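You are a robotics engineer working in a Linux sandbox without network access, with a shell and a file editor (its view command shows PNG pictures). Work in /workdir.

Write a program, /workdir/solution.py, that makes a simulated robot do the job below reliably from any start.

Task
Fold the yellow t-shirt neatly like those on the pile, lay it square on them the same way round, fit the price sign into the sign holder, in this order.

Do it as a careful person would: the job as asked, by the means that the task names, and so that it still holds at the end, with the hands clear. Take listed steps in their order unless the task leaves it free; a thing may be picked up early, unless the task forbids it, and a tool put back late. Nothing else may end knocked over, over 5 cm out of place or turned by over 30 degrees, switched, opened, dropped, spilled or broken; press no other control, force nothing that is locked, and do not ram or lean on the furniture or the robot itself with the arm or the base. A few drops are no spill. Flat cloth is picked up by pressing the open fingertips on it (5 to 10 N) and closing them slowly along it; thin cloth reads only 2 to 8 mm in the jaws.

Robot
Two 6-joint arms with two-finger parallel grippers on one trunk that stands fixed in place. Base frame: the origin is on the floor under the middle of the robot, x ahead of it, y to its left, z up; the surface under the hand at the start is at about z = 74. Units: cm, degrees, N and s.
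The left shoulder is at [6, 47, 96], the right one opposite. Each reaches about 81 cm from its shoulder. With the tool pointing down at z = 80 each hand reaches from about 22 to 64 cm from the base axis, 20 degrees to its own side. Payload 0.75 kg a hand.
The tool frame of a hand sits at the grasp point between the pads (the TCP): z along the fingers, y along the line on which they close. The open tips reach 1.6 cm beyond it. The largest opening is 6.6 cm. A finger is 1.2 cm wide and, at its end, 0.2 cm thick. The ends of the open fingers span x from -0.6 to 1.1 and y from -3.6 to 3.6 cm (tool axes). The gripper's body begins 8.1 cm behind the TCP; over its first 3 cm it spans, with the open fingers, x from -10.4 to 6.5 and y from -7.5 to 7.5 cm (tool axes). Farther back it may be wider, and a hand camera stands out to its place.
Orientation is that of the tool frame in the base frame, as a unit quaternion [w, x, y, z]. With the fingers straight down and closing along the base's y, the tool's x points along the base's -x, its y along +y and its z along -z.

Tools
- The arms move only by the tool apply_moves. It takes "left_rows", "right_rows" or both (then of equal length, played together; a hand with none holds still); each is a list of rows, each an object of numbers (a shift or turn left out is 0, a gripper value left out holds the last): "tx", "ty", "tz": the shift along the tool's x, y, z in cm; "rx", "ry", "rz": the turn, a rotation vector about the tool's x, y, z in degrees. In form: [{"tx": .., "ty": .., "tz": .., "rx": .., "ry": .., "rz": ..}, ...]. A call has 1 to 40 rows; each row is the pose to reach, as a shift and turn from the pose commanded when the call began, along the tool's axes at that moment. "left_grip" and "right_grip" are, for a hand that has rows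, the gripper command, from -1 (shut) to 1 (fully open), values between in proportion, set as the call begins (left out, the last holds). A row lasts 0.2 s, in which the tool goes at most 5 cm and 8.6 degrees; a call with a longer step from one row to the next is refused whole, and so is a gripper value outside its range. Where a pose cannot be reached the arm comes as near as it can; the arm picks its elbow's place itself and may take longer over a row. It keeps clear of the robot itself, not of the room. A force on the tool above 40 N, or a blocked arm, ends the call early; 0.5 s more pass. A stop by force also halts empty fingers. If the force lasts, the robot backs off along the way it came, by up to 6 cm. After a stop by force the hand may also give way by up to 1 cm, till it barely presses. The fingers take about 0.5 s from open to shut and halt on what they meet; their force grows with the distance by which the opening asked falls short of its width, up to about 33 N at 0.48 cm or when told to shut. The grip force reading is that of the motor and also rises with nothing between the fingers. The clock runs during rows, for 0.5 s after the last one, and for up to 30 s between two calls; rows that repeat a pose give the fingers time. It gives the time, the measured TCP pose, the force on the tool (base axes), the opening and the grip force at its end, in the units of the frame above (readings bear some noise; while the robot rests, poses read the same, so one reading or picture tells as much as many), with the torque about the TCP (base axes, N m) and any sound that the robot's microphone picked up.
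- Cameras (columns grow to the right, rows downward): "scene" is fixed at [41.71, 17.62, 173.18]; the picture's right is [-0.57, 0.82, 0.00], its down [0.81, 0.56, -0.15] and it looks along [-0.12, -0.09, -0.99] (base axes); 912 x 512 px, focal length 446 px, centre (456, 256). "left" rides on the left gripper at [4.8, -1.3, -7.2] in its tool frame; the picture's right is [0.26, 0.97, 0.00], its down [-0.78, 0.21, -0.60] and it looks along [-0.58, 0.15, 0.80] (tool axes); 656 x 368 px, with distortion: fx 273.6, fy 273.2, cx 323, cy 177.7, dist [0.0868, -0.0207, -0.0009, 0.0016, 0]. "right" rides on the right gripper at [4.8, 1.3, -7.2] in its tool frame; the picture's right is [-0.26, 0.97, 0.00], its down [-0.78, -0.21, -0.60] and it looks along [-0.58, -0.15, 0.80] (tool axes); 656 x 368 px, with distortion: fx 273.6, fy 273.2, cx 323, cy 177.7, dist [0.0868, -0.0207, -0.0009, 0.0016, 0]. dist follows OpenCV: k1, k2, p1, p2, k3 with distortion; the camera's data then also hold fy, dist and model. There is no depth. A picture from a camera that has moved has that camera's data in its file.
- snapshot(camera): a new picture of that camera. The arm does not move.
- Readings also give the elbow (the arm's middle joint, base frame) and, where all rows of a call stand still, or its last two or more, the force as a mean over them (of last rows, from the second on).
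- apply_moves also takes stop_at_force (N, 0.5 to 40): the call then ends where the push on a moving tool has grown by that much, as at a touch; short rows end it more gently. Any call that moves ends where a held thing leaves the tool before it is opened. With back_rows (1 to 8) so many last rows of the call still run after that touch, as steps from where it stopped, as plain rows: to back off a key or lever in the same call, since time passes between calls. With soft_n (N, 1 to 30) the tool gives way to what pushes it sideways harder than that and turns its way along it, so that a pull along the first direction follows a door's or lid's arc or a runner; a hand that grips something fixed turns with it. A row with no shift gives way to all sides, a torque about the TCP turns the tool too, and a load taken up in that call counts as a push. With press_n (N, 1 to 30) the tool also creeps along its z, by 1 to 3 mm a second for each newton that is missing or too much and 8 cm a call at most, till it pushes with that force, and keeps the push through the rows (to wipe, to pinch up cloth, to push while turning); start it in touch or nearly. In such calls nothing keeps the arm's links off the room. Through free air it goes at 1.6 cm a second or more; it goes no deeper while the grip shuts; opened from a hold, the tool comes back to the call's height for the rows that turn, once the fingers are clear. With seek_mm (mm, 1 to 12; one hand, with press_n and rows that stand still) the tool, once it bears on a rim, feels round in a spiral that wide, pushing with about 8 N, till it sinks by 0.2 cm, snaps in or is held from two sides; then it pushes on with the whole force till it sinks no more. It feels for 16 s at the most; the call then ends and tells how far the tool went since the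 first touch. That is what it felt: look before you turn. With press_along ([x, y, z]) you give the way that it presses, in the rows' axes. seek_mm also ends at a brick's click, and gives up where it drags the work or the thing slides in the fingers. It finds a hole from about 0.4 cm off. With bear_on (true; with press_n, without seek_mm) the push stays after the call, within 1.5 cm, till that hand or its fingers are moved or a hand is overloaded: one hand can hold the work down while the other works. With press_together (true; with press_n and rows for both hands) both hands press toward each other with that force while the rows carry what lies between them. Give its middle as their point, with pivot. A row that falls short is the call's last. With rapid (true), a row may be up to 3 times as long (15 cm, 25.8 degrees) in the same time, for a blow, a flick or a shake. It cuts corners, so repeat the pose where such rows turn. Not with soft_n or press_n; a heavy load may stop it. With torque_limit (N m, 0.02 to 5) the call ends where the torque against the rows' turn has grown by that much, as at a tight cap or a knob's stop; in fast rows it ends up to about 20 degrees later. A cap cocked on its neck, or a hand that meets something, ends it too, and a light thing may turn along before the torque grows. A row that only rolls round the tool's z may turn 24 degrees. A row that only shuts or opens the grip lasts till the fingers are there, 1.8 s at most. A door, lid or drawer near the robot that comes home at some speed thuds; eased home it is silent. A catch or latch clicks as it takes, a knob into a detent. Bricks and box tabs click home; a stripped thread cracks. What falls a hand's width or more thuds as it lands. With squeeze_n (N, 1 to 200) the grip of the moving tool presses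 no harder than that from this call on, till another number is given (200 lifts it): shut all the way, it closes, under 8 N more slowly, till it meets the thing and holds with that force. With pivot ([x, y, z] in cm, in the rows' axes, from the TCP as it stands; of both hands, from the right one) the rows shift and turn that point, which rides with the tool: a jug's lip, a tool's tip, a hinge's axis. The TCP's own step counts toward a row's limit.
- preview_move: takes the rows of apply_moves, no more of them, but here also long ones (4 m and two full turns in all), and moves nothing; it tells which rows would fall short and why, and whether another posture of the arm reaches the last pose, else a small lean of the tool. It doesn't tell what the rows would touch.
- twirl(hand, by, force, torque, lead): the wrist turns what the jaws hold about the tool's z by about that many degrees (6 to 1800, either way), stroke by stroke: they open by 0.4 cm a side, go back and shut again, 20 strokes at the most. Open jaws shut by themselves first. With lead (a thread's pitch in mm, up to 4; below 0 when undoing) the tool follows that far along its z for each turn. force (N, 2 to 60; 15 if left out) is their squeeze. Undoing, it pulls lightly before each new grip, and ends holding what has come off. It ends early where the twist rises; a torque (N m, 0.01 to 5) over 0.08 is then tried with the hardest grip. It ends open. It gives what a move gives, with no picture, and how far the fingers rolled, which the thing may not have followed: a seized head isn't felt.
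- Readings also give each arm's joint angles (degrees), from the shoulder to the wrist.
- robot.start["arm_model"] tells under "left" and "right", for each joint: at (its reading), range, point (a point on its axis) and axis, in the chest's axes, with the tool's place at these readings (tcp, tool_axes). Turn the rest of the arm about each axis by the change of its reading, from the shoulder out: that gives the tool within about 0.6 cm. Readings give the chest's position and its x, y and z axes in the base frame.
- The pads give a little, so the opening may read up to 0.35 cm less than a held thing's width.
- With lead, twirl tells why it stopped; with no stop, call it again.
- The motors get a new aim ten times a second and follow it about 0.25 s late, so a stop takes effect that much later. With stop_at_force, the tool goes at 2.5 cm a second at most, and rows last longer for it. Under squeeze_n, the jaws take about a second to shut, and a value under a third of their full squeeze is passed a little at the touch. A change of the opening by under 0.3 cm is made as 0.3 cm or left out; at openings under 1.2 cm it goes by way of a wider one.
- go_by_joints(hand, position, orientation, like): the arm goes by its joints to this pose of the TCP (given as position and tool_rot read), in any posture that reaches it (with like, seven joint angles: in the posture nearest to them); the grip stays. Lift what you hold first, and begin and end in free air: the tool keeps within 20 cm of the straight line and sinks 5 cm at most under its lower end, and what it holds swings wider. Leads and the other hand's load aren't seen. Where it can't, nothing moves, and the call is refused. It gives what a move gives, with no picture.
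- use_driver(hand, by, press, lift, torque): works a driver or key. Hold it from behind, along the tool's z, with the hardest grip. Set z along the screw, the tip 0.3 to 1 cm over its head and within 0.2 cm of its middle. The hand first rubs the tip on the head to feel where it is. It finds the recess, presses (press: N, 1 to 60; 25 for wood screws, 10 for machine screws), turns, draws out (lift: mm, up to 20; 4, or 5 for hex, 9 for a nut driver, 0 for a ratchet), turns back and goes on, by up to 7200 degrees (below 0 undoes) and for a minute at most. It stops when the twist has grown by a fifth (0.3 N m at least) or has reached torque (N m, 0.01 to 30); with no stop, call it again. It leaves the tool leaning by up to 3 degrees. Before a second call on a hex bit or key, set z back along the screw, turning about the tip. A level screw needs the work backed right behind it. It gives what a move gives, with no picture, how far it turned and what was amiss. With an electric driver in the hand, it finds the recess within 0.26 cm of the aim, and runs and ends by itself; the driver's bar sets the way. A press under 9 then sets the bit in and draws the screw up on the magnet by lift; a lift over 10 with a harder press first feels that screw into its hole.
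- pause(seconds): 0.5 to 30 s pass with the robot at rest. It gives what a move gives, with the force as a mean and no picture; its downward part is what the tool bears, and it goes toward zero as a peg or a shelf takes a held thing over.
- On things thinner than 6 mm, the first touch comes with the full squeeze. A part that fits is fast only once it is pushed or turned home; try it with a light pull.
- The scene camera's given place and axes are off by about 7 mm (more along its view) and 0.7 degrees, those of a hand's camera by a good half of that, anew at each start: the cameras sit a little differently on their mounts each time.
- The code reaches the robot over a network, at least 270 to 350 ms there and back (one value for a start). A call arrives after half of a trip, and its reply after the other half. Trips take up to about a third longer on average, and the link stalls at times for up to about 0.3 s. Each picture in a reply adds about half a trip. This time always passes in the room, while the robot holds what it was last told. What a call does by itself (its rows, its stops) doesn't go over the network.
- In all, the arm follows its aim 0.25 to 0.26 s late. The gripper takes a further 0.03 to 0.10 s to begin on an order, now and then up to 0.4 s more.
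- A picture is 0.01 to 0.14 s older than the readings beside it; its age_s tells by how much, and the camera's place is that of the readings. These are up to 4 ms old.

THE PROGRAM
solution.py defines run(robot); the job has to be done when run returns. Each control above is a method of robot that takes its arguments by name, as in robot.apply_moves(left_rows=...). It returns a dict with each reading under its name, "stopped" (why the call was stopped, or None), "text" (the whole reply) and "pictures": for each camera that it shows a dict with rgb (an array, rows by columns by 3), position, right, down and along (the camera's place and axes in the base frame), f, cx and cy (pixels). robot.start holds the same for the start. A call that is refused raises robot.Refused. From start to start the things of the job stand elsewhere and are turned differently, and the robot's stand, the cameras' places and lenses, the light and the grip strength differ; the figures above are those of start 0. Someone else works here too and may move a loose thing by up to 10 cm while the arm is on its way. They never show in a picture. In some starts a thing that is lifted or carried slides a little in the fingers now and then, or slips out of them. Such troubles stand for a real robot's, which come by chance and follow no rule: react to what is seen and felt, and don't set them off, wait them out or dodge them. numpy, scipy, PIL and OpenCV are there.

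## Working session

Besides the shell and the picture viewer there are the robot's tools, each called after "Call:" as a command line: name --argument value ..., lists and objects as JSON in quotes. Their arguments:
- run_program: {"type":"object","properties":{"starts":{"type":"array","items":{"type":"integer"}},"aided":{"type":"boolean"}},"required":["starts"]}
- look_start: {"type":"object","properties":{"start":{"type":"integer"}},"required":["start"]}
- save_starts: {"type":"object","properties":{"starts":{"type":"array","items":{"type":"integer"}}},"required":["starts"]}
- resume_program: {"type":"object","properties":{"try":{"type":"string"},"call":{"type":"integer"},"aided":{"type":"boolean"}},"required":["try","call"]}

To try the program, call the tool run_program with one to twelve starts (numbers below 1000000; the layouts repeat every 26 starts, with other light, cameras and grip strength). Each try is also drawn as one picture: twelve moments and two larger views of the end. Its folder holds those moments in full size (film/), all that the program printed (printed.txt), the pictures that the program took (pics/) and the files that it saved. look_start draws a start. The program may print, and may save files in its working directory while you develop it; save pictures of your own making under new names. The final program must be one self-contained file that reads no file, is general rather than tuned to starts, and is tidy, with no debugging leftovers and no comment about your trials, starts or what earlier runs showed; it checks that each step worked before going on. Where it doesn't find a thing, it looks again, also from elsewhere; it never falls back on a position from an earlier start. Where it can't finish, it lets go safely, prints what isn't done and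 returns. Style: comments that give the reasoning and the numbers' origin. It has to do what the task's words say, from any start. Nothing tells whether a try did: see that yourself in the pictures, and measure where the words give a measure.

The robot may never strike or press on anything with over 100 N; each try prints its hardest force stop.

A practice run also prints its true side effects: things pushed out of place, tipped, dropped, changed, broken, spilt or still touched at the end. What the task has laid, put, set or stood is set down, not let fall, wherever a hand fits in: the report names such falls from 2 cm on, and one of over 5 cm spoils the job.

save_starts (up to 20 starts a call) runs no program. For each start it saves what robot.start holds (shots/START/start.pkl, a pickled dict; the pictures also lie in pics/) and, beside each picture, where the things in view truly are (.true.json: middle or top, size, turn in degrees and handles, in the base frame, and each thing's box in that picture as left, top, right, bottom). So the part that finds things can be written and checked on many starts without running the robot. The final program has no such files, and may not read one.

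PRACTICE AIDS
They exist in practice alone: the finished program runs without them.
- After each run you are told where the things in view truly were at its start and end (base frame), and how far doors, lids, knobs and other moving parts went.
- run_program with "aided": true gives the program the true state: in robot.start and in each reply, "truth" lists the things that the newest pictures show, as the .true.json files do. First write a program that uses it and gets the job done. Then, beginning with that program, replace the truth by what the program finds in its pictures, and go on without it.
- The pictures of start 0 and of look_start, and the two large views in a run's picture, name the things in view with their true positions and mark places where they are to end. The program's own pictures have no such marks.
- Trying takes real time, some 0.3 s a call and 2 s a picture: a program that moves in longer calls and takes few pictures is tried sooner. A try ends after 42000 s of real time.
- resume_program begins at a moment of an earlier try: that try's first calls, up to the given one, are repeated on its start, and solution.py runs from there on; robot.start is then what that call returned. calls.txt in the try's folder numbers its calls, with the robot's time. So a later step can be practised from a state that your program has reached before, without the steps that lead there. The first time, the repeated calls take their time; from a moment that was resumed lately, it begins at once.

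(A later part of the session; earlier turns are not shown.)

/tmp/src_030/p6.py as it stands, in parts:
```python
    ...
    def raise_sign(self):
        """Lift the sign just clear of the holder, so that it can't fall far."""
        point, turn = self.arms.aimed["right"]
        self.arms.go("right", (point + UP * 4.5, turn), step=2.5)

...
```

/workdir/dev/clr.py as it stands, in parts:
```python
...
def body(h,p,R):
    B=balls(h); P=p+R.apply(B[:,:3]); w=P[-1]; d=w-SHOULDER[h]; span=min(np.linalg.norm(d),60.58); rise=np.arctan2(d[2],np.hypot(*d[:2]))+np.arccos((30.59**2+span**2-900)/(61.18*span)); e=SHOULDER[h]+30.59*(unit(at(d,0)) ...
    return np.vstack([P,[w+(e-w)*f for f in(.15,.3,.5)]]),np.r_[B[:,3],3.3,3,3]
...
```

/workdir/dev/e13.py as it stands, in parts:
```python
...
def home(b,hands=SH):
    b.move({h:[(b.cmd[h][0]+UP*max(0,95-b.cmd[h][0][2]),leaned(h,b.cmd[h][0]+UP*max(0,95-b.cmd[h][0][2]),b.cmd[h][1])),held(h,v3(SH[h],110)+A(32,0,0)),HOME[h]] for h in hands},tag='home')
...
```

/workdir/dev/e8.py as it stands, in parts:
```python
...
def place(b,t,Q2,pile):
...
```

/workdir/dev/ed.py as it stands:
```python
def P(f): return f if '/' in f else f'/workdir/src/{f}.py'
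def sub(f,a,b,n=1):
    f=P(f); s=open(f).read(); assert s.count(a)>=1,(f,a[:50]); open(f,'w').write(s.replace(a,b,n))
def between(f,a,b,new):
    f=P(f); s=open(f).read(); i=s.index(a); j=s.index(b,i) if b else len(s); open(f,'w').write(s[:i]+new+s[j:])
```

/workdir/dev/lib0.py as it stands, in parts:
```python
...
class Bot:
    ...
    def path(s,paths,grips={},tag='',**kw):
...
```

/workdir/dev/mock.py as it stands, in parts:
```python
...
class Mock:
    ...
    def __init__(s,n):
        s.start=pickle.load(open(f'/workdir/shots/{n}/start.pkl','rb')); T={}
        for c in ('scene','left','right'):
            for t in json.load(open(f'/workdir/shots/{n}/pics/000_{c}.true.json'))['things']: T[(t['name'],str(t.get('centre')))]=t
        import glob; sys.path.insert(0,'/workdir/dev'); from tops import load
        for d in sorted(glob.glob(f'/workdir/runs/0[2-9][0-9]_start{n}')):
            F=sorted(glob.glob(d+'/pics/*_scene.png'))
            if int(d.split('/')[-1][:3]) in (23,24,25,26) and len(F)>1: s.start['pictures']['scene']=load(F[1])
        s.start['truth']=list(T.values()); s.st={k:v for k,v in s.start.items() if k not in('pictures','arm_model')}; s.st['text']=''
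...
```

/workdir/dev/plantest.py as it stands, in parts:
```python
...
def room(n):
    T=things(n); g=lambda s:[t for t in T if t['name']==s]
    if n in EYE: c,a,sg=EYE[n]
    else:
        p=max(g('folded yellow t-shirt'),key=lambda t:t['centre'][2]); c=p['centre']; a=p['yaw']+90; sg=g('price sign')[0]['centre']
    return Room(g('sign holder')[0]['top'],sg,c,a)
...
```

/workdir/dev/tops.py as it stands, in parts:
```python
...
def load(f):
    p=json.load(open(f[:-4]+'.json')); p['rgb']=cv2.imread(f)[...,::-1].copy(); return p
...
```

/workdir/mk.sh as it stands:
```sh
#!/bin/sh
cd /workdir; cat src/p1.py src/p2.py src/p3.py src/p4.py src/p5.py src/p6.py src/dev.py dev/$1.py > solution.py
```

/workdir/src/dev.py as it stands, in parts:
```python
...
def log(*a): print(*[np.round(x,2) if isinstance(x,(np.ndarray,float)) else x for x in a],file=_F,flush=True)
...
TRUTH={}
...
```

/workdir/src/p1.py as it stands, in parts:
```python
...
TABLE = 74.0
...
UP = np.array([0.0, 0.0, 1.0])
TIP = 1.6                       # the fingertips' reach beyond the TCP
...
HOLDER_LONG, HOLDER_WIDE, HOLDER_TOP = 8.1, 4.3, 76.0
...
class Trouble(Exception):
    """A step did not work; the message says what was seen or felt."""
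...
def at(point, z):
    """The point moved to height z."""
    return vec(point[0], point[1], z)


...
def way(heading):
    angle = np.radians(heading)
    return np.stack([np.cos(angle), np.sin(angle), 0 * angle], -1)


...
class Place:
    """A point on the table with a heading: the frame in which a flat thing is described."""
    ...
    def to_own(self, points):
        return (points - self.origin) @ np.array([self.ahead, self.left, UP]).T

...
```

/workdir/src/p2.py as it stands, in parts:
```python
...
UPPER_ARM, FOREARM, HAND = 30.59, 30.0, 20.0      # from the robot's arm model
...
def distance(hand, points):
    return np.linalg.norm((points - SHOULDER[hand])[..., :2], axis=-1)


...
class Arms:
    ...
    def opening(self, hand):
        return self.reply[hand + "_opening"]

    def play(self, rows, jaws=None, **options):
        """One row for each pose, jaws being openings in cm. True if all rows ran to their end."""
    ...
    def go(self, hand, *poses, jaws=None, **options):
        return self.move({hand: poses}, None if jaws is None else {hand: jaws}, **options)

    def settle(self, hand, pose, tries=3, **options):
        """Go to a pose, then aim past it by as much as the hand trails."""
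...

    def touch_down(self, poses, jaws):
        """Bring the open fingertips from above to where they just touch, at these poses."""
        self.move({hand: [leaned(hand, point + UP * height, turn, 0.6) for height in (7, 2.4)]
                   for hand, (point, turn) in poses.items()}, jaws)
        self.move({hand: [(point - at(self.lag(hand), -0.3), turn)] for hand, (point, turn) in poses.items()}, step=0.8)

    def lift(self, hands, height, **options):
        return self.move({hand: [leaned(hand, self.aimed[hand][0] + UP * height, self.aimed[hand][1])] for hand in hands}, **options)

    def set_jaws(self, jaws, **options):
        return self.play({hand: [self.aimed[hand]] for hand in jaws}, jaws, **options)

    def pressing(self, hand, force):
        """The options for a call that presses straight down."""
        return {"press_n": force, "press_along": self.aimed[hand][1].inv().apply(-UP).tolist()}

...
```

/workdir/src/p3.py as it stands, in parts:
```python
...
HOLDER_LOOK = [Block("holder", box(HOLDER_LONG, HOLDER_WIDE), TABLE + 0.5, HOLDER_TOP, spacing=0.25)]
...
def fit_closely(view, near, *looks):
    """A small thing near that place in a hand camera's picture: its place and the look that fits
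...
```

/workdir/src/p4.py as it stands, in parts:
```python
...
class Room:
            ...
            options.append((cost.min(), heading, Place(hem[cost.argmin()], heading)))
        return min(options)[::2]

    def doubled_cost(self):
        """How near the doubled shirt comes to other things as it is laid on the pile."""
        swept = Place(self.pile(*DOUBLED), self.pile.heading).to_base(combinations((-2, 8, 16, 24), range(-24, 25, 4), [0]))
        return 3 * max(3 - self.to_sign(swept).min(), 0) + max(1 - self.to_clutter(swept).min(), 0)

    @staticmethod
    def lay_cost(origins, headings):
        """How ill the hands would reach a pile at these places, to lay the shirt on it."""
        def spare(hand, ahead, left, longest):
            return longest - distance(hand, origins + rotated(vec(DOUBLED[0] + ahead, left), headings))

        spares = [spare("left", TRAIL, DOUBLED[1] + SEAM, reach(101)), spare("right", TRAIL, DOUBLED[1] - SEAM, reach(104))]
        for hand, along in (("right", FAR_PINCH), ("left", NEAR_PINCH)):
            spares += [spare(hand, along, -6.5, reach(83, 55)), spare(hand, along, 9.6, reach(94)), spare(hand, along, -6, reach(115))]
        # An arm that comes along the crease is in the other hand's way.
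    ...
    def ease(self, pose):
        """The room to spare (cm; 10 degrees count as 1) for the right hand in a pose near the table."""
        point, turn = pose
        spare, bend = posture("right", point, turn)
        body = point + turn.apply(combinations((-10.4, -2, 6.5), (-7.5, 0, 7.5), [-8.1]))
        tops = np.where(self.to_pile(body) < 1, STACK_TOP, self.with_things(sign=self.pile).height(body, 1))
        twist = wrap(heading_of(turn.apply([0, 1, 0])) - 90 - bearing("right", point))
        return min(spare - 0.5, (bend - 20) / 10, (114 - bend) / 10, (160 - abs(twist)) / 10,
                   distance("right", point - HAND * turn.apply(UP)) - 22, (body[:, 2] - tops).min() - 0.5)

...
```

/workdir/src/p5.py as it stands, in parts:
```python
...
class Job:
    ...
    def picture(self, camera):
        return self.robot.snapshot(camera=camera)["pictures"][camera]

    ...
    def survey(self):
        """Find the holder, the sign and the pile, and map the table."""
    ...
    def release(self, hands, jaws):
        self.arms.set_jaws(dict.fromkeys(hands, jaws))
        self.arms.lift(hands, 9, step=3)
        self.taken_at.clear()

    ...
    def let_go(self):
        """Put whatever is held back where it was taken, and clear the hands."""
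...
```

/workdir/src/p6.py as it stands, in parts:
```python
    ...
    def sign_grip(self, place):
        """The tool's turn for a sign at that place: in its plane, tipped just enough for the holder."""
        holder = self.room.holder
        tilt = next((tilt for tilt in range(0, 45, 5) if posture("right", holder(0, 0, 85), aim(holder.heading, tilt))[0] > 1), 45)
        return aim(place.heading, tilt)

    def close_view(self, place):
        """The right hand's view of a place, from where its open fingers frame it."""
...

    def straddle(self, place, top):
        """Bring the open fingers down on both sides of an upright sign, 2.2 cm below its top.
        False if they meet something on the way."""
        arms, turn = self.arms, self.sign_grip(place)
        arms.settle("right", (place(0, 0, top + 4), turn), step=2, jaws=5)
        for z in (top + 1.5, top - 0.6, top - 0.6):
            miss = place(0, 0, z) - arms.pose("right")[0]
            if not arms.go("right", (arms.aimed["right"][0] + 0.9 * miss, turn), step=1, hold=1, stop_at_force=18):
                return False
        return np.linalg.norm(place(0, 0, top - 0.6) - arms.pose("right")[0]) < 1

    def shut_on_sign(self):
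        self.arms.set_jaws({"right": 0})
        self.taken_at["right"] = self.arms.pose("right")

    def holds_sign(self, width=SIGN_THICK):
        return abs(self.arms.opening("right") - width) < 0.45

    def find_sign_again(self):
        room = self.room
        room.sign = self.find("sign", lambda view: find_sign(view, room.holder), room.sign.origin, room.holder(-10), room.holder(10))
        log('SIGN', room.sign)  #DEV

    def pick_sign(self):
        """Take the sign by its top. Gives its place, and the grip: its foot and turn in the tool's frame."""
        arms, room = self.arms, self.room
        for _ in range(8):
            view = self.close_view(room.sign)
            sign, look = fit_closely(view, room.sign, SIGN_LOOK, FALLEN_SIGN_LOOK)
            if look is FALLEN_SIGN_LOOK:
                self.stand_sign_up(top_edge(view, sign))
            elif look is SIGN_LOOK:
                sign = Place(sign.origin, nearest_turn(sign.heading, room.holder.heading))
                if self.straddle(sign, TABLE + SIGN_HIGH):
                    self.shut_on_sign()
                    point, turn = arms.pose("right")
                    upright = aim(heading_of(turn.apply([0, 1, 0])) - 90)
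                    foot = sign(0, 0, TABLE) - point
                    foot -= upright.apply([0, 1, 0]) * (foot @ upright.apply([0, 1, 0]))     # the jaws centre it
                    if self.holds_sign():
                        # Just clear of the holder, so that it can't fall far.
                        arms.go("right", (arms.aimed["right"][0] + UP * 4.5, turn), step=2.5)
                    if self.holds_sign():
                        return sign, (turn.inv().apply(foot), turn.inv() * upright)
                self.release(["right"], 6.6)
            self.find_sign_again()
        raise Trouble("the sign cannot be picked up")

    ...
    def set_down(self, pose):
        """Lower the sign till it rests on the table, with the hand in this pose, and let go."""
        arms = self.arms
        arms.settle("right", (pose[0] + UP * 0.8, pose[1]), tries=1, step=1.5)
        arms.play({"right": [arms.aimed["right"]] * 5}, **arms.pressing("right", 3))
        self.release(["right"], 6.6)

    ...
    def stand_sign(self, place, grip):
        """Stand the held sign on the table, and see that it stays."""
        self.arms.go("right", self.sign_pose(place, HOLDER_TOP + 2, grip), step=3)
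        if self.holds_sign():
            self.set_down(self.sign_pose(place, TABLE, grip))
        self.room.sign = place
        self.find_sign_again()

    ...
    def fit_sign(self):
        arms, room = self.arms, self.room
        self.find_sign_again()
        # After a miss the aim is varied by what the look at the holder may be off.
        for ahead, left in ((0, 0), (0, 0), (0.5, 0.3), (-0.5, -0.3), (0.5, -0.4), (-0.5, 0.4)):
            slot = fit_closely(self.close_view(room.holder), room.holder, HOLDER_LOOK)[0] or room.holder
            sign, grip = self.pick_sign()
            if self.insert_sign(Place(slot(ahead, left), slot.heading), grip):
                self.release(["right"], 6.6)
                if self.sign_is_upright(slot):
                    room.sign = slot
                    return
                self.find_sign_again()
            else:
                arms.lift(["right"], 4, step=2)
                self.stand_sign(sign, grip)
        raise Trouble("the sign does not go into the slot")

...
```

```bash
cd /workdir && cat > /tmp/ed1.py <<'E'
import sys; sys.path.insert(0,'/workdir/dev')
from ed import *
sub('p2','''    def touch_down(self, poses, jaws):''','''    def creep(self, hand, pose, heights, **options):
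        """Pass these heights over a pose in a straight line, making up at each for what the hand has
        missed: the joints' friction takes it 1 cm aside as it begins to rise or sink. False if stopped."""
        return all(self.go(hand, (self.aimed[hand][0] + 0.9 * (pose[0] + UP * height - self.pose(hand)[0]), pose[1]),
                           step=1, hold=1, **options) for height in heights)

    def touch_down(self, poses, jaws):''')
between('p6','    def straddle(self','    def shut_on_sign','''    def straddle(self, place, top):
        """Bring the open fingertips down on both sides of an upright sign, 2.8 cm below its top.
        False if they meet something on the way."""
        arms, pose = self.arms, (place(0, 0, top + TIP - self.DEEP), self.sign_grip(place))
        arms.settle("right", (pose[0] + UP * 5.2, pose[1]), tries=2, step=2, jaws=5)
        return arms.creep("right", pose, (3.3, 1.5, 0, 0), stop_at_force=18) and np.linalg.norm(pose[0] - arms.pose("right")[0]) < 1

    DEEP = 2.8

''')
sub('p6','''    def holds_sign(self''','''    def raise_sign(self):
        """Draw the sign straight up, just clear of the holder, so that it can't fall far."""
        self.arms.creep("right", self.arms.pose("right"), (1.2, 1.6, 2.6, 4.2))

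    def holds_sign(self''')
sub('p6','''                    if self.holds_sign():
                        # Just clear of the holder, so that it can't fall far.
                        arms.go("right", (arms.aimed["right"][0] + UP * 4.5, turn), step=2.5)
''','''                    if self.holds_sign():
                        self.raise_sign()
''')
between('p6','''        arms.settle("right", (pose[0] + UP * 0.8''','''    @staticmethod
    def sign_pose''','''        arms.creep("right", pose, (2.5, 1.2, 0.5))
        arms.play({"right": [arms.aimed["right"]] * 5}, **arms.pressing("right", 3))
        if arms.pose("right")[0][2] > pose[0][2] + 1.5:
            raise Trouble("the arm cannot set the sign down")
        # Between jaws that are only just open, it can come to rest but not topple.
        arms.set_jaws({"right": arms.opening("right") + 0.6})
        self.release(["right"], 6.6)

''')
sub('p6','self.sign_pose(place, HOLDER_TOP + 2, grip), step=3)','self.sign_pose(place, HOLDER_TOP + 4, grip), step=3)')
sub('p6','''                arms.lift(["right"], 4, step=2)
''','''                self.raise_sign()
''')
sub('p4','''        return min(spare - 0.5, (bend - 20) / 10, (114 - bend) / 10, (160 - abs(twist)) / 10,
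                   distance("right", point - HAND * turn.apply(UP)) - 22, (body[:, 2] - tops).min() - 0.5)''','''        wrist = point - HAND * turn.apply(UP)     # it has to keep clear of the shoulder and of the trunk
        return min(spare - 0.5, (bend - 20) / 10, (114 - bend) / 10, (160 - abs(twist)) / 10, (body[:, 2] - tops).min() - 0.5,
                   distance("right", wrist) - 22, np.hypot(wrist[0], wrist[1] / 1.5) - 22)''')
E
python3 /tmp/ed1.py
cat > dev/e32.py <<'E'

Job.inspect=lambda s:None
Job.peek=lambda s:None
# deep, pitch, roll, start(ahead,left), press, strokes
V=[(2.2,10,7,(0.3,-0.6),4,[(0.3,0.7,1),(-0.4,0.3,1),(0.2,0,0)]),
   (2.9,10,7,(0.3,-0.6),4,[(0.3,0.7,1),(-0.4,0.3,1),(0.2,0,0)]),
   (2.9,10,7,(0.3,-0.6),1.5,[(0.3,0.7,1),(-0.4,0.3,1),(0.2,0,0)]),
   (2.9,10,14,(0.4,-0.4),2,[(-0.3,-0.3,1),(-0.3,0.7,1),(0.2,0,0)]),
   (2.9,6,10,(0.4,-0.5),2,[(-0.3,0.7,1),(0.1,0,0)]),
   (2.9,0,0,(0,0),6,None)]
def true_sign(s,tag):
    s.picture('right'); t=TRUTH['price sign'][0]; H=s.H
    log('TS',tag,H.to_own(np.array(t['centre'])),t['yaw'],t['tilt'])
def insert(s,slot,grip,v):
    arms=s.arms; _,pitch,roll,start,press,strokes=v
    def pose(ahead,left,z,lean):
        lean=Rot.from_rotvec(-lean*(pitch*slot.left+roll*slot.ahead),degrees=True)
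        return s.sign_pose(Place(slot(ahead,left),slot.heading),z,grip,lean)
    def foot(tag):
        p,t=arms.pose('right'); log('FT',tag,slot.to_own(p+t.apply(grip[0])))
    low=2.5*np.sin(np.radians(pitch))+0.6*np.sin(np.radians(roll))
    arms.go('right',pose(*start,HOLDER_TOP+4,1),step=3)
    arms.creep('right',pose(*start,HOLDER_TOP+low,1),(2,1.1,0.5))
    foot('over'); true_sign(s,'over')
    if strokes is None:
        arms.play({'right':[arms.aimed['right']]*8},seek_mm=6,**arms.pressing('right',press)); foot('seek')
    else:
        arms.play({'right':[arms.aimed['right']]*8},**arms.pressing('right',press)); foot('down')
        for ahead,left,lean in strokes:
            point,turn=pose(ahead,left,0,lean)
            arms.go('right',(at(point,arms.aimed['right'][0][2]),turn),step=0.2,hold=4,**arms.pressing('right',press)); foot('s')
        arms.play({'right':[arms.aimed['right']]*5},**arms.pressing('right',6)); foot('end')
    arms.play({'right':[arms.aimed['right']]*8},soft_n=1)
    true_sign(s,'end')
def main(robot):
    s=Job(robot); s.survey(); room=s.room; arms=s.arms
    h=[v for k,v in TRUTH.items() if 'holder' in k][0][0]; log(h); s.H=Place(np.array(h.get('centre') or h.get('top')),90)
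    seed=int(abs(s.home.origin[0]*1000)); rng=np.random.default_rng(seed)
    for k in range(18):
        n=(seed+k)%len(V); Job.DEEP=V[n][0]; bias=rng.uniform(-1,1,2)*(0.45,0.45)
        try:
            slot=fit_closely(s.close_view(room.holder),room.holder,HOLDER_LOOK)[0] or room.holder
            sign,grip=s.pick_sign()
            if k==0: home=sign
            log('TRIAL',k,n,bias)
            insert(s,Place(slot(*bias),slot.heading),grip,V[n])
            s.raise_sign(); true_sign(s,'out')
            arms.go('right',s.sign_pose(home,HOLDER_TOP+4,grip),step=3)
            if s.holds_sign(): s.set_down(s.sign_pose(home,TABLE,grip)); room.sign=home
            else: log('LOST'); s.release(['right'],6.6); s.find_sign_again()
        except Trouble as e:
            log('TROUBLE',e); s.let_go(); break
E
./mk.sh e32; python3 -c "
import pickle,json
print([t for t in json.load(open('shots/19/pics/000_scene.true.json')) if 'sign' in str(t.get('name'))])" ; rm -f /tmp/mock/log.txt; cat dev/mock.py | head -70
```

```text
"""kinematic dry run of solution.py: catches code errors and over-long rows"""
import sys,os,json,pickle,runpy,copy,numpy as np
from scipy.spatial.transform import Rotation as Rot
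class Refused(Exception): pass
class Mock:
    Refused=Refused
    def __init__(s,n):
        s.start=pickle.load(open(f'/workdir/shots/{n}/start.pkl','rb')); T={}
        for c in ('scene','left','right'):
            for t in json.load(open(f'/workdir/shots/{n}/pics/000_{c}.true.json'))['things']: T[(t['name'],str(t.get('centre')))]=t
        import glob; sys.path.insert(0,'/workdir/dev'); from tops import load
        for d in sorted(glob.glob(f'/workdir/runs/0[2-9][0-9]_start{n}')):
            F=sorted(glob.glob(d+'/pics/*_scene.png'))
            if int(d.split('/')[-1][:3]) in (23,24,25,26) and len(F)>1: s.start['pictures']['scene']=load(F[1])
        s.start['truth']=list(T.values()); s.st={k:v for k,v in s.start.items() if k not in('pictures','arm_model')}; s.st['text']=''
    def apply_moves(s,**k):
        st=s.st=dict(s.st); f=3 if k.get('rapid') else 1; L=set()
        for h in('left','right'):
            if h+'_rows' not in k: continue
            rows=k[h+'_rows']; assert 1<=len(rows)<=40; L.add(len(rows))
            q=st[h+'_tool_rot']; R=Rot.from_quat([*q[1:],q[0]]); t0=np.zeros(3); r0=Rot.identity()
            for r in rows:
                t=np.array([r.get(a,0) for a in('tx','ty','tz')]); rr=Rot.from_rotvec([r.get(a,0) for a in('rx','ry','rz')],degrees=True)
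                assert np.linalg.norm(t-t0)<=5*f+1e-3,('step',h,t-t0); assert np.degrees((r0.inv()*rr).magnitude())<=8.6*f+1e-3,('turn',h,np.degrees((r0.inv()*rr).magnitude()))
                t0,r0=t,rr
            st[h+'_position']=np.round(np.array(st[h+'_position'])+R.apply(t0),2).tolist(); q=(R*r0).as_quat(); st[h+'_tool_rot']=[q[3],*q[:3]]
            if h+'_grip' in k: assert -1<=k[h+'_grip']<=1; st[h+'_opening']=round(max(.8,(k[h+'_grip']+1)*3.3),2); st[h+'_grip_force']=20*(k[h+'_grip']<-.99)
        assert len(L)==1; st['clock']=round(st['clock']+L.pop()*.2+.9,1)
        return dict(st,pictures={})
    def snapshot(s,camera): return dict(s.st,pictures={camera:s.start['pictures'][camera]})
    def go_by_joints(s,hand,position,orientation,like):
        s.st=dict(s.st); s.st[hand+'_position']=position; s.st[hand+'_tool_rot']=orientation; return dict(s.st,pictures={})
    def pause(s,seconds): return dict(s.st,pictures={})
def patch(G):
    Job,Place,fp=G['Job'],G['Place'],G['find_pile']
    G['find_flat']=lambda v,g:g; G['find_doubled']=lambda v,g:g
    G['find_pile']=lambda v,near=None: near or fp(v); G['Likeness'].find=lambda s,v,near: near; G['fit_closely']=lambda v,p,*l:(p,l[0])
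    sh,fs=Job.slide_heap,Job.find_shirt
    def slide(s,m,sp,goal):
        cloth=s.find_shirt(); sh(s,m,sp,goal); r,l=sp['right'],sp['left']; s.fake=goal+Rot.from_euler('z',-100-G['heading_of'](r-l),degrees=True).apply(cloth-r)
    def find(s):
        if hasattr(s,'fake'): s.look_again(); return s.fake
        s.look_again(); return G['loose_cloth'](s.last_view,s.home)
    Job.slide_heap,Job.find_shirt=slide,find; Job.calibrate=lambda s:None; Job.disturbed=lambda s:False
if __name__=='__main__':
    os.makedirs('/tmp/mock',exist_ok=True); os.chdir('/tmp/mock')
    for n in sys.argv[1:]:
        m=Mock(int(n)); G={}; exec(compile(open('/workdir/solution.py').read(),'solution.py','exec'),G); patch(G); G['run'](m)
        print(n,'ok',m.st['clock'],[l.strip() for l in open('log.txt') if 'REACH' in l or 'Error' in l or 'GAP' in l] if os.path.exists('log.txt') else '')Traceback (most recent call last):
  File "<string>", line 3, in <module>
    print([t for t in json.load(open('shots/19/pics/000_scene.true.json')) if 'sign' in str(t.get('name'))])
                                                                                            ^^^^^
AttributeError: 'str' object has no attribute 'get'
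```

```bash
cd /workdir && python3 -c "
import pickle,json
print([t for t in json.load(open('shots/19/pics/000_scene.true.json'))['things'] if 'sign' in str(t.get('name'))])"; sed -i 's/round(max(.8,(k/round(max(1.0,(k/' dev/mock.py; rm -f /tmp/mock/log.txt; python3 dev/mock.py 19; tail -40 /tmp/mock/log.txt | cut -c1-150
```

```text
[{'name': 'price sign', 'centre': [34.6, -15.6, 76.5], 'size': [5.0, 1.2, 5.0], 'yaw': -66.0, 'tilt': 0, 'foot_top_z': [74.0, 79.0], 'box': [461, 356, 481, 384]}, {'name': 'sign holder', 'top': [38.5, -14.0, 74.6], 'size': [5.3, 1.5], 'yaw': -90.0}]
19 ok 1037.8 []
[700 shut_on_sign t=992.8 w=4] r [ 34.4 -13.7  77.7] e[-0. -0.  0.] F[-1  0  0] o1.0 g20 q[68  0 98 60] 
[701 raise_sign t=994.3 w=4] r [ 34.4 -13.7  78.8] e[-0. -0.  0.] F[-1  0  0] o1.0 g20 q[68  0 98 60] 
[702 raise_sign t=995.6 w=4] r [ 34.4 -13.7  79.3] e[-0. -0.  0.] F[-1  0  0] o1.0 g20 q[68  0 98 60] 
[703 raise_sign t=996.9 w=4] r [ 34.4 -13.7  80.2] e[-0. -0.  0.] F[-1  0  0] o1.0 g20 q[68  0 98 60] 
[704 raise_sign t=998.4 w=4] r [ 34.4 -13.7  81.8] e[-0. -0.  0.] F[-1  0  0] o1.0 g20 q[68  0 98 60] 
TRIAL 17 2 [ 0.34 -0.45]
[705 insert t=1000.1 w=4] r [ 38.7 -12.1  83.6] e[ 0. -0.  0.] F[-1  0  0] o1.0 g20 q[68  0 98 60] 
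[706 insert t=1001.6 w=4] r [ 38.7 -12.1  82.3] e[ 0. -0.  0.] F[-1  0  0] o1.0 g20 q[68  0 98 60] 
[707 insert t=1002.9 w=4] r [ 38.7 -12.1  81.4] e[ 0. -0.  0.] F[-1  0  0] o1.0 g20 q[68  0 98 60] 
[708 insert t=1004.2 w=4] r [ 38.7 -12.1  80.7] e[ 0. -0.  0.] F[-1  0  0] o1.0 g20 q[68  0 98 60] 
FT over [ 0.3  -0.6  77.07]
  snap 709 right ([34.6, -15.6, 76.5], -66.0, 0) ([57.4, -16.0], 7.0) ([57.5, -15.3], 4.0)
TS over [-1.6  3.9 76.5] -66.0 0
[710 insert t=1006.7 w=4] r [ 38.7 -12.1  80.7] e[ 0. -0.  0.] F[-1  0  0] o1.0 g20 q[68  0 98 60] 
FT down [ 0.3  -0.6  77.07]
[711 insert t=1009.8 w=4] r [ 37.4 -12.   80.7] e[0. 0. 0.] F[-1  0  0] o1.0 g20 q[68  0 98 60] 
FT s [ 0.3   0.7  77.07]
[712 insert t=1012.5 w=4] r [ 37.7 -12.7  80.7] e[0. 0. 0.] F[-1  0  0] o1.0 g20 q[68  0 98 60] 
FT s [-0.4   0.3  77.07]
[713 insert t=1015.8 w=4] r [ 38.5 -11.5  80.7] e[ 0. -0.  0.] F[-1  0  0] o1.0 g20 q[68  0 98 60] 
FT s [ 0.2  -0.   76.99]
[714 insert t=1017.7 w=4] r [ 38.5 -11.5  80.7] e[0. 0. 0.] F[-1  0  0] o1.0 g20 q[68  0 98 60] 
FT end [ 0.2  -0.   76.99]
[715 insert t=1020.2 w=4] r [ 38.5 -11.5  80.7] e[0. 0. 0.] F[-1  0  0] o1.0 g20 q[68  0 98 60] 
  snap 716 right ([34.6, -15.6, 76.5], -66.0, 0) ([57.4, -16.0], 7.0) ([57.5, -15.3], 4.0)
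TS end [-1.6  3.9 76.5] -66.0 0
[717 raise_sign t=1021.7 w=4] r [ 38.5 -11.5  81.8] e[0. 0. 0.] F[-1  0  0] o1.0 g20 q[68  0 98 60] 
[718 raise_sign t=1023.0 w=4] r [ 38.5 -11.5  82.3] e[0. 0. 0.] F[-1  0  0] o1.0 g20 q[68  0 98 60] 
[719 raise_sign t=1024.3 w=4] r [ 38.5 -11.5  83.2] e[ 0.  0. -0.] F[-1  0  0] o1.0 g20 q[68  0 98 60] 
[720 raise_sign t=1025.8 w=4] r [ 38.5 -11.5  84.7] e[ 0.  0. -0.] F[-1  0  0] o1.0 g20 q[68  0 98 60] 
  snap 721 right ([34.6, -15.6, 76.5], -66.0, 0) ([57.4, -16.0], 7.0) ([57.5, -15.3], 4.0)
TS out [-1.6  3.9 76.5] -66.0 0
[722 main t=1027.5 w=4] r [ 34.4 -13.7  83.7] e[-0. -0.  0.] F[-1  0  0] o1.0 g20 q[68  0 98 60] 
[723 set_down t=1029.4 w=4] r [ 34.4 -13.7  80.6] e[-0. -0.  0.] F[-1  0  0] o1.0 g20 q[68  0 98 60] 
[724 set_down t=1030.9 w=4] r [ 34.4 -13.7  79.1] e[-0. -0.  0.] F[-1  0  0] o1.0 g20 q[68  0 98 60] 
[725 set_down t=1032.2 w=4] r [ 34.4 -13.7  78.3] e[-0. -0.  0.] F[-1  0  0] o1.0 g20 q[68  0 98 60] 
[726 set_down t=1034.1 w=4] r [ 34.4 -13.7  78.3] e[-0. -0.  0.] F[-1  0  0] o1.0 g20 q[68  0 98 60] 
[727 set_down t=1035.2 w=4] r [ 34.4 -13.7  78.3] e[0. 0. 0.] F[-1  0  0] o1.6 g0 q[68  0 98 60] 
[728 release t=1036.3 w=4] r [ 34.4 -13.7  78.3] e[0. 0. 0.] F[-1  0  0] o6.6 g0 q[68  0 98 60] 
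[729 release t=1037.8 w=4] r [ 34.4 -13.7  87.3] e[0. 0. 0.] F[-1  0  0] o6.6 g0 q[68  0 98 60] 
```

Call:
run_program --starts '[172,180,158,164,181,175,169,173,174,161,160,190]' --aided true

```text
start 172: the program ran to its end; ended at 1662 s after 966 calls; force stops 0; side effects: none; picture: runs/044_start172/film.png
truly, at the start (base frame, cm): yellow t-shirt middle [57.1, 33.7, 77.2], its own corners (two of the hem, then the upper outer ends) [[49.6, 30.0, 74.2], [55.8, 33.7, 74.2], [64.6, 25.2, 74.1], [49.5, 39.1, 74.1]], the middle of its top edge [65.2, 33.5, 74.5], 19% lying open; price sign middle [32.4, -7.5, 76.5], turned -120.0 degrees; sign holder top [33.5, 1.0, 74.6], turned -90.0 degrees; folded yellow t-shirt middle [56.0, -2.8, 77.1], turned -91.0 degrees; folded yellow t-shirt middle [55.9, -2.7, 75.0], turned -94.0 degrees; lacquer tin middle [41.0, -26.0, 77.1], turned 0.0 degrees; lacquer tin middle [42.0, -36.0, 77.1], turned 0.0 degrees
truly, at the end (base frame, cm): yellow t-shirt middle [57.1, 33.7, 77.2], its own corners (two of the hem, then the upper outer ends) [[49.6, 30.0, 74.2], [55.8, 33.7, 74.2], [64.6, 25.2, 74.1], [49.5, 39.1, 74.1]], the middle of its top edge [65.2, 33.5, 74.5], 19% lying open; price sign middle [32.2, -7.6, 76.5], turned -120.0 degrees; sign holder top [33.5, 1.0, 74.6], turned -90.0 degrees; lacquer tin middle [41.0, -26.0, 77.1], turned 0.0 degrees; folded yellow t-shirt middle [56.0, -2.8, 77.1], turned -91.0 degrees; folded yellow t-shirt middle [55.9, -2.7, 75.0], turned -94.0 degrees; lacquer tin middle [42.0, -36.0, 77.1], turned 0.0 degrees; striped napkin middle [45.9, 71.3, 76.5], its own corners [[38.1, 72.8, 74.1], [42.1, 65.0, 74.2], [41.5, 62.2, 74.1], [56.1, 75.6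, 75.0]], 19% lying open; lacquer tin middle [40.5, -46.0, 77.1], turned 0.0 degrees; ink tin middle [75.0, -10.5, 77.1], turned -90.0 degrees

start 180: the program ran to its end; ended at 1421 s after 843 calls; force stops 0; side effects: none; picture: runs/044_start180/film.png
truly, at the start (base frame, cm): yellow t-shirt middle [50.4, 37.1, 77.2], its own corners (two of the hem, then the upper outer ends) [[42.1, 37.0, 74.2], [49.2, 37.7, 74.2], [53.4, 26.1, 74.1], [46.0, 45.3, 74.1]], the middle of its top edge [57.7, 33.3, 74.5], 19% lying open; price sign middle [44.4, -10.8, 76.5], turned -124.0 degrees; sign holder top [33.5, 1.0, 74.6], turned -90.0 degrees; folded yellow t-shirt middle [55.8, 6.0, 77.1], turned -88.0 degrees; lacquer tin middle [41.0, -26.0, 77.1], turned 0.0 degrees; folded yellow t-shirt middle [55.7, 6.4, 75.0], turned -90.0 degrees; lacquer tin middle [42.0, -36.0, 77.1], turned 0.0 degrees; striped napkin middle [45.9, 71.3, 76.5], its own corners [[38.0, 72.8, 74.1], [42.0, 65.0, 74.2], [41.5, 62.3, 74.1], [56.0, 75.6, 75.0]], 19% lying open; cinnamon tin middle [65.0, 60.0, 76.3], turned -90.0 degrees; chocolate pack middle [65.0, 65.5, 76.5], turned 0.0 degrees
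truly, at the end (base frame, cm): yellow t-shirt middle [50.4, 37.1, 77.2], its own corners (two of the hem, then the upper outer ends) [[42.1, 37.0, 74.2], [49.2, 37.7, 74.2], [53.4, 26.1, 74.1], [46.0, 45.3, 74.1]], the middle of its top edge [57.7, 33.3, 74.5], 19% lying open; price sign middle [44.6, -11.2, 76.5], turned -124.0 degrees; sign holder top [33.5, 1.0, 74.6], turned -90.0 degrees; lacquer tin middle [41.0, -26.0, 77.1], turned 0.0 degrees; folded yellow t-shirt middle [55.8, 6.0, 77.1], turned -88.0 degrees; folded yellow t-shirt middle [55.7, 6.4, 75.0], turned -90.0 degrees; lacquer tin middle [42.0, -36.0, 77.1], turned 0.0 degrees; ink tin middle [75.0, -10.5, 77.1], turned -90.0 degrees; lacquer tin middle [40.5, -46.0, 77.1], turned 0.0 degrees; striped napkin middle [45.9, 71.3, 76.5], its own corners [[38.0, 72.8, 74.1], [42.0, 65.0, 74.2], [41.5, 62.3, 74.1], [56.0, 75.6, 75.0]], 19% lying open

start 158: the program ran to its end; ended at 1357 s after 818 calls; force stops 0; side effects: none; picture: runs/044_start158/film.png
truly, at the start (base frame, cm): yellow t-shirt middle [53.9, 14.6, 77.2], its own corners (two of the hem, then the upper outer ends) [[45.9, 12.1, 74.2], [52.5, 14.8, 74.2], [60.0, 5.0, 74.1], [47.2, 21.2, 74.1]], the middle of its top edge [61.9, 13.2, 74.5], 19% lying open; price sign middle [37.7, -30.6, 76.5], turned -76.0 degrees; sign holder top [33.5, -19.0, 74.6], turned -90.0 degrees; folded yellow t-shirt middle [55.6, -19.7, 77.1], turned -88.0 degrees; folded yellow t-shirt middle [55.5, -19.4, 75.0], turned -91.0 degrees; lacquer tin middle [41.0, -46.0, 77.1], turned 0.0 degrees
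truly, at the end (base frame, cm): yellow t-shirt middle [53.9, 14.6, 77.2], its own corners (two of the hem, then the upper outer ends) [[45.9, 12.1, 74.2], [52.5, 14.8, 74.2], [60.0, 5.0, 74.1], [47.2, 21.2, 74.1]], the middle of its top edge [61.9, 13.2, 74.5], 19% lying open; price sign middle [37.9, -30.7, 76.5], turned -77.0 degrees; sign holder top [33.5, -19.0, 74.6], turned -90.0 degrees; lacquer tin middle [41.0, -46.0, 77.1], turned 0.0 degrees; folded yellow t-shirt middle [55.6, -19.7, 77.1], turned -88.0 degrees; folded yellow t-shirt middle [55.5, -19.4, 75.0], turned -91.0 degrees; lacquer tin middle [42.0, -56.0, 77.1], turned 0.0 degrees; lacquer tin middle [40.5, -66.0, 77.1], turned 0.0 degrees; striped napkin middle [45.9, 51.3, 76.5], its own corners [[38.1, 52.8, 74.1], [42.0, 45.0, 74.2], [41.5, 42.2, 74.1], [56.1, 55.6, 75.0]], 19% lying open; ink tin middle [75.0, -30.5, 77.1], turned -90.0 degrees

start 164: the program ran to its end; ended at 1277 s after 808 calls; force stops 0; side effects: none; picture: runs/044_start164/film.png
truly, at the start (base frame, cm): yellow t-shirt middle [55.2, 25.8, 77.2], its own corners (two of the hem, then the upper outer ends) [[47.1, 23.6, 74.2], [53.9, 26.1, 74.2], [60.9, 15.9, 74.1], [48.8, 32.7, 74.1]], the middle of its top edge [63.1, 24.0, 74.5], 19% lying open; price sign middle [31.2, -22.5, 76.5], turned -103.0 degrees; sign holder top [33.5, -14.0, 74.6], turned -90.0 degrees; folded yellow t-shirt middle [50.3, -16.3, 77.1], turned -74.0 degrees; folded yellow t-shirt middle [50.1, -15.5, 75.0], turned -77.0 degrees; lacquer tin middle [41.0, -41.0, 77.1], turned 0.0 degrees
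truly, at the end (base frame, cm): yellow t-shirt middle [55.2, 25.8, 77.2], its own corners (two of the hem, then the upper outer ends) [[47.1, 23.6, 74.2], [53.9, 26.1, 74.2], [60.9, 15.9, 74.1], [48.8, 32.7, 74.1]], the middle of its top edge [63.1, 24.0, 74.5], 19% lying open; price sign middle [31.2, -21.1, 76.5], turned -108.0 degrees; sign holder top [33.5, -14.0, 74.6], turned -90.0 degrees; folded yellow t-shirt middle [50.3, -16.3, 77.1], turned -74.0 degrees; folded yellow t-shirt middle [50.1, -15.5, 75.0], turned -77.0 degrees; lacquer tin middle [41.0, -41.0, 77.1], turned 0.0 degrees; striped napkin middle [45.9, 56.3, 76.5], its own corners [[38.0, 57.8, 74.1], [42.0, 50.0, 74.2], [41.5, 47.3, 74.1], [56.0, 60.6, 75.0]], 19% lying open

start 181: the program ran to its end; ended at 1348 s after 832 calls; force stops 0; side effects: none; picture: runs/044_start181/film.png
truly, at the start (base frame, cm): yellow t-shirt middle [57.1, 24.5, 77.2], its own corners (two of the hem, then the upper outer ends) [[48.9, 25.7, 74.2], [56.0, 25.3, 74.2], [58.5, 13.2, 74.1], [54.0, 33.3, 74.1]], the middle of its top edge [63.7, 19.8, 74.5], 19% lying open; price sign middle [46.6, -17.8, 76.5], turned -70.0 degrees; sign holder top [43.5, -4.0, 74.6], turned -90.0 degrees; lacquer tin middle [51.0, -31.0, 77.1], turned 0.0 degrees; folded yellow t-shirt middle [64.4, -1.7, 77.1], turned -67.0 degrees; folded yellow t-shirt middle [64.1, -1.4, 75.0], turned -70.0 degrees
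truly, at the end (base frame, cm): yellow t-shirt middle [57.1, 24.5, 77.2], its own corners (two of the hem, then the upper outer ends) [[48.9, 25.7, 74.2], [56.0, 25.3, 74.2], [58.5, 13.2, 74.1], [54.0, 33.3, 74.1]], the middle of its top edge [63.7, 19.8, 74.5], 19% lying open; price sign middle [45.7, -16.6, 76.5], turned -70.0 degrees; sign holder top [43.5, -4.0, 74.6], turned -90.0 degrees; lacquer tin middle [51.0, -31.0, 77.1], turned 0.0 degrees; lacquer tin middle [52.0, -41.0, 77.1], turned 0.0 degrees; folded yellow t-shirt middle [64.4, -1.7, 77.1], turned -67.0 degrees; folded yellow t-shirt middle [64.1, -1.4, 75.0], turned -70.0 degrees; lacquer tin middle [50.5, -51.0, 77.1], turned 0.0 degrees; ink tin middle [85.0, -15.5, 77.1], turned -90.0 degrees; striped napkin middle [55.9, 66.3, 76.5], its own corners [[48.0, 67.8, 74.1], [52.0, 60.0, 74.2], [51.5, 57.3, 74.1], [66.0, 70.6, 75.0]], 19% lying open

start 175: the program ran to its end; ended at 1355 s after 817 calls; force stops 9, the hardest at 62 N; side effects: none; picture: runs/044_start175/film.png
truly, at the start (base frame, cm): yellow t-shirt middle [60.5, 17.1, 77.2], its own corners (two of the hem, then the upper outer ends) [[52.3, 16.2, 74.2], [59.3, 17.6, 74.2], [64.7, 6.5, 74.1], [55.3, 24.9, 74.1]], the middle of its top edge [68.1, 14.2, 74.5], 19% lying open; price sign middle [34.6, -15.6, 76.5], turned -66.0 degrees; sign holder top [38.5, -14.0, 74.6], turned -90.0 degrees; folded yellow t-shirt middle [57.4, -16.0, 77.1], turned -83.0 degrees; folded yellow t-shirt middle [57.5, -15.3, 75.0], turned -86.0 degrees; lacquer tin middle [46.0, -41.0, 77.1], turned 0.0 degrees
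truly, at the end (base frame, cm): yellow t-shirt middle [60.5, 17.1, 77.2], its own corners (two of the hem, then the upper outer ends) [[52.3, 16.2, 74.2], [59.3, 17.6, 74.2], [64.7, 6.5, 74.1], [55.3, 24.9, 74.1]], the middle of its top edge [68.1, 14.2, 74.5], 19% lying open; price sign middle [34.5, -15.1, 76.5], turned -69.0 degrees; sign holder top [38.5, -14.0, 74.6], turned -90.0 degrees; folded yellow t-shirt middle [57.4, -16.0, 77.1], turned -83.0 degrees; folded yellow t-shirt middle [57.5, -15.3, 75.0], turned -86.0 degrees; lacquer tin middle [46.0, -41.0, 77.1], turned 0.0 degrees; lacquer tin middle [47.0, -51.0, 77.1], turned 0.0 degrees; striped napkin middle [50.9, 56.3, 76.5], its own corners [[43.1, 57.8, 74.1], [47.0, 50.0, 74.2], [46.5, 47.2, 74.1], [61.1, 60.6, 75.0]], 19% lying open

start 169: the program ran to its end; ended at 1408 s after 833 calls; force stops 0; side effects: none; picture: runs/044_start169/film.png
truly, at the start (base frame, cm): yellow t-shirt middle [61.2, 29.7, 77.2], its own corners (two of the hem, then the upper outer ends) [[52.9, 30.2, 74.2], [60.0, 30.4, 74.2], [63.5, 18.5, 74.1], [57.3, 38.2, 74.1]], the middle of its top edge [68.2, 25.5, 74.5], 19% lying open; price sign middle [45.5, -14.4, 76.5], turned -102.0 degrees; sign holder top [38.5, -4.0, 74.6], turned -90.0 degrees; folded yellow t-shirt middle [59.2, 3.4, 77.1], turned -117.0 degrees; folded yellow t-shirt middle [59.0, 4.3, 75.0], turned -119.0 degrees; lacquer tin middle [46.0, -31.0, 77.1], turned 0.0 degrees; lacquer tin middle [47.0, -41.0, 77.1], turned 0.0 degrees
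truly, at the end (base frame, cm): yellow t-shirt middle [61.2, 29.7, 77.2], its own corners (two of the hem, then the upper outer ends) [[52.9, 30.2, 74.2], [60.0, 30.4, 74.2], [63.5, 18.5, 74.1], [57.3, 38.2, 74.1]], the middle of its top edge [68.2, 25.5, 74.5], 19% lying open; price sign middle [45.2, -12.1, 76.5], turned -97.0 degrees; sign holder top [38.5, -4.0, 74.6], turned -90.0 degrees; lacquer tin middle [46.0, -31.0, 77.1], turned 0.0 degrees; folded yellow t-shirt middle [59.2, 3.4, 77.1], turned -117.0 degrees; folded yellow t-shirt middle [59.0, 4.3, 75.0], turned -119.0 degrees; lacquer tin middle [47.0, -41.0, 77.1], turned 0.0 degrees; ink tin middle [80.0, -15.5, 77.1], turned -90.0 degrees; lacquer tin middle [45.5, -51.0, 77.1], turned 0.0 degrees; striped napkin middle [50.9, 66.3, 76.5], its own corners [[43.1, 67.8, 74.1], [47.1, 60.0, 74.2], [46.5, 57.2, 74.1], [61.1, 70.6, 75.0]], 19% lying open

start 173: the program ran to its end; ended at 1425 s after 847 calls; force stops 0; side effects: none; picture: runs/044_start173/film.png
truly, at the start (base frame, cm): yellow t-shirt middle [64.7, 35.2, 77.2], its own corners (two of the hem, then the upper outer ends) [[57.7, 30.7, 74.2], [63.3, 35.1, 74.2], [73.1, 27.6, 74.1], [56.5, 39.8, 74.1]], the middle of its top edge [72.8, 36.0, 74.5], 19% lying open; price sign middle [47.5, -8.2, 76.5], turned -71.0 degrees; sign holder top [43.5, -4.0, 74.6], turned -90.0 degrees; lacquer tin middle [51.0, -31.0, 77.1], turned 0.0 degrees; folded yellow t-shirt middle [65.8, -3.8, 77.1], turned -95.0 degrees; folded yellow t-shirt middle [65.6, -3.9, 75.0], turned -98.0 degrees; lacquer tin middle [52.0, -41.0, 77.1], turned 0.0 degrees
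truly, at the end (base frame, cm): yellow t-shirt middle [64.7, 35.2, 77.2], its own corners (two of the hem, then the upper outer ends) [[57.7, 30.7, 74.2], [63.3, 35.1, 74.2], [73.1, 27.6, 74.1], [56.5, 39.8, 74.1]], the middle of its top edge [72.8, 36.0, 74.5], 19% lying open; price sign middle [47.7, -8.8, 76.5], turned -71.0 degrees; sign holder top [43.5, -4.0, 74.6], turned -90.0 degrees; folded yellow t-shirt middle [65.8, -3.8, 77.1], turned -95.0 degrees; folded yellow t-shirt middle [65.6, -3.9, 75.0], turned -98.0 degrees; lacquer tin middle [51.0, -31.0, 77.1], turned 0.0 degrees; lacquer tin middle [52.0, -41.0, 77.1], turned 0.0 degrees; striped napkin middle [55.9, 66.3, 76.5], its own corners [[48.1, 67.8, 74.1], [52.1, 60.0, 74.2], [51.5, 57.2, 74.1], [66.1, 70.6, 75.0]], 19% lying open; lacquer tin middle [50.5, -51.0, 77.1], turned 0.0 degrees

start 174: the program ran to its end; ended at 1400 s after 848 calls; force stops 0; side effects: none; picture: runs/044_start174/film.png
truly, at the start (base frame, cm): yellow t-shirt middle [56.0, 39.6, 77.2], its own corners (two of the hem, then the upper outer ends) [[47.8, 38.0, 74.2], [54.7, 40.0, 74.2], [61.0, 29.4, 74.1], [50.0, 46.9, 74.1]], the middle of its top edge [63.8, 37.4, 74.5], 19% lying open; price sign middle [50.3, -12.2, 76.5], turned -67.0 degrees; sign holder top [43.5, 1.0, 74.6], turned -90.0 degrees; lacquer tin middle [51.0, -26.0, 77.1], turned 0.0 degrees; folded yellow t-shirt middle [65.9, 6.9, 77.1], turned -109.0 degrees; lacquer tin middle [52.0, -36.0, 77.1], turned 0.0 degrees; folded yellow t-shirt middle [65.7, 7.5, 75.0], turned -112.0 degrees
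truly, at the end (base frame, cm): yellow t-shirt middle [56.0, 39.6, 77.2], its own corners (two of the hem, then the upper outer ends) [[47.8, 38.0, 74.2], [54.7, 40.0, 74.2], [61.0, 29.4, 74.1], [50.0, 46.9, 74.1]], the middle of its top edge [63.8, 37.4, 74.5], 19% lying open; price sign middle [50.9, -12.4, 76.5], turned -67.0 degrees; sign holder top [43.5, 1.0, 74.6], turned -90.0 degrees; folded yellow t-shirt middle [65.9, 6.9, 77.1], turned -109.0 degrees; folded yellow t-shirt middle [65.7, 7.5, 75.0], turned -112.0 degrees; striped napkin middle [55.9, 71.3, 76.5], its own corners [[48.0, 72.8, 74.1], [52.0, 65.0, 74.2], [51.5, 62.3, 74.1], [66.0, 75.6, 75.0]], 19% lying open

start 161: the program ran to its end; ended at 1359 s after 840 calls; force stops 0; side effects: none; picture: runs/044_start161/film.png
truly, at the start (base frame, cm): yellow t-shirt middle [53.8, 39.2, 77.2], its own corners (two of the hem, then the upper outer ends) [[46.8, 34.7, 74.2], [52.4, 39.1, 74.2], [62.2, 31.6, 74.1], [45.6, 43.8, 74.1]], the middle of its top edge [61.9, 40.0, 74.5], 19% lying open; price sign middle [45.0, -11.0, 76.5], turned -122.0 degrees; sign holder top [38.5, 1.0, 74.6], turned -90.0 degrees; folded yellow t-shirt middle [58.0, 4.3, 77.1], turned -89.0 degrees; folded yellow t-shirt middle [57.8, 4.6, 75.0], turned -92.0 degrees; lacquer tin middle [46.0, -26.0, 77.1], turned 0.0 degrees; lacquer tin middle [47.0, -36.0, 77.1], turned 0.0 degrees
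truly, at the end (base frame, cm): yellow t-shirt middle [53.8, 39.2, 77.2], its own corners (two of the hem, then the upper outer ends) [[46.8, 34.7, 74.2], [52.4, 39.1, 74.2], [62.2, 31.6, 74.1], [45.6, 43.8, 74.1]], the middle of its top edge [61.9, 40.0, 74.5], 19% lying open; price sign middle [45.0, -10.1, 76.5], turned -122.0 degrees; sign holder top [38.5, 1.0, 74.6], turned -90.0 degrees; lacquer tin middle [46.0, -26.0, 77.1], turned 0.0 degrees; folded yellow t-shirt middle [58.0, 4.3, 77.1], turned -89.0 degrees; folded yellow t-shirt middle [57.8, 4.6, 75.0], turned -92.0 degrees; lacquer tin middle [47.0, -36.0, 77.1], turned 0.0 degrees; lacquer tin middle [45.5, -46.0, 77.1], turned 0.0 degrees; ink tin middle [80.0, -10.5, 77.1], turned -90.0 degrees; striped napkin middle [50.9, 71.3, 76.5], its own corners [[43.1, 72.8, 74.1], [47.1, 65.0, 74.2], [46.5, 62.2, 74.1], [61.1, 75.6, 75.0]], 19% lying open

start 160: the program ran to its end; ended at 1368 s after 846 calls; force stops 0; side effects: none; picture: runs/044_start160/film.png
truly, at the start (base frame, cm): yellow t-shirt middle [59.2, 42.2, 77.2], its own corners (two of the hem, then the upper outer ends) [[51.2, 40.0, 74.2], [57.9, 42.4, 74.2], [64.9, 32.3, 74.1], [52.9, 49.0, 74.1]], the middle of its top edge [67.2, 40.4, 74.5], 19% lying open; price sign middle [39.5, -7.9, 76.5], turned -74.0 degrees; sign holder top [38.5, 6.0, 74.6], turned -90.0 degrees; lacquer tin middle [46.0, -21.0, 77.1], turned 0.0 degrees; lacquer tin middle [47.0, -31.0, 77.1], turned 0.0 degrees
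truly, at the end (base frame, cm): yellow t-shirt middle [59.2, 42.2, 77.2], its own corners (two of the hem, then the upper outer ends) [[51.2, 40.0, 74.2], [57.9, 42.4, 74.2], [64.9, 32.3, 74.1], [52.9, 49.0, 74.1]], the middle of its top edge [67.2, 40.4, 74.5], 19% lying open; price sign middle [39.7, -8.7, 76.5], turned -73.0 degrees; sign holder top [38.5, 6.0, 74.6], turned -90.0 degrees; lacquer tin middle [46.0, -21.0, 77.1], turned 0.0 degrees; lacquer tin middle [47.0, -31.0, 77.1], turned 0.0 degrees; lacquer tin middle [45.5, -41.0, 77.1], turned 0.0 degrees; folded yellow t-shirt middle [66.2, 11.4, 77.1], turned -86.0 degrees; folded yellow t-shirt middle [66.3, 12.0, 75.0], turned -89.0 degrees; striped napkin middle [50.9, 76.3, 76.5], its own corners [[43.1, 77.8, 74.1], [47.1, 70.0, 74.2], [46.5, 67.2, 74.1], [61.1, 80.6, 75.0]], 19% lying open; ink tin middle [80.0, -5.5, 77.1], turned -90.0 degrees

start 190: the program ran to its end; ended at 1280 s after 782 calls; force stops 0; side effects: none; picture: runs/044_start190/film.png
truly, at the start (base frame, cm): yellow t-shirt middle [55.2, 25.8, 77.2], its own corners (two of the hem, then the upper outer ends) [[47.1, 23.6, 74.2], [53.9, 26.0, 74.2], [60.9, 15.9, 74.1], [48.8, 32.6, 74.1]], the middle of its top edge [63.1, 24.0, 74.5], 19% lying open; price sign middle [31.2, -22.5, 76.5], turned -103.0 degrees; sign holder top [33.5, -14.0, 74.6], turned -90.0 degrees; folded yellow t-shirt middle [50.3, -16.3, 77.1], turned -74.0 degrees; folded yellow t-shirt middle [50.1, -15.5, 75.0], turned -77.0 degrees; lacquer tin middle [41.0, -41.0, 77.1], turned 0.0 degrees; lacquer tin middle [42.0, -51.0, 77.1], turned 0.0 degrees; ink tin middle [75.0, -25.5, 77.1], turned -90.0 degrees
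truly, at the end (base frame, cm): yellow t-shirt middle [55.2, 25.8, 77.2], its own corners (two of the hem, then the upper outer ends) [[47.1, 23.6, 74.2], [53.9, 26.0, 74.2], [60.9, 15.9, 74.1], [48.8, 32.6, 74.1]], the middle of its top edge [63.1, 24.0, 74.5], 19% lying open; price sign middle [30.6, -23.5, 76.5], turned -102.0 degrees; sign holder top [33.5, -14.0, 74.6], turned -90.0 degrees; folded yellow t-shirt middle [50.3, -16.3, 77.1], turned -74.0 degrees; folded yellow t-shirt middle [50.1, -15.5, 75.0], turned -77.0 degrees; lacquer tin middle [41.0, -41.0, 77.1], turned 0.0 degrees; striped napkin middle [45.9, 56.3, 76.5], its own corners [[38.1, 57.8, 74.1], [42.0, 50.0, 74.2], [41.5, 47.2, 74.1], [56.1, 60.6, 75.0]], 19% lying open
```

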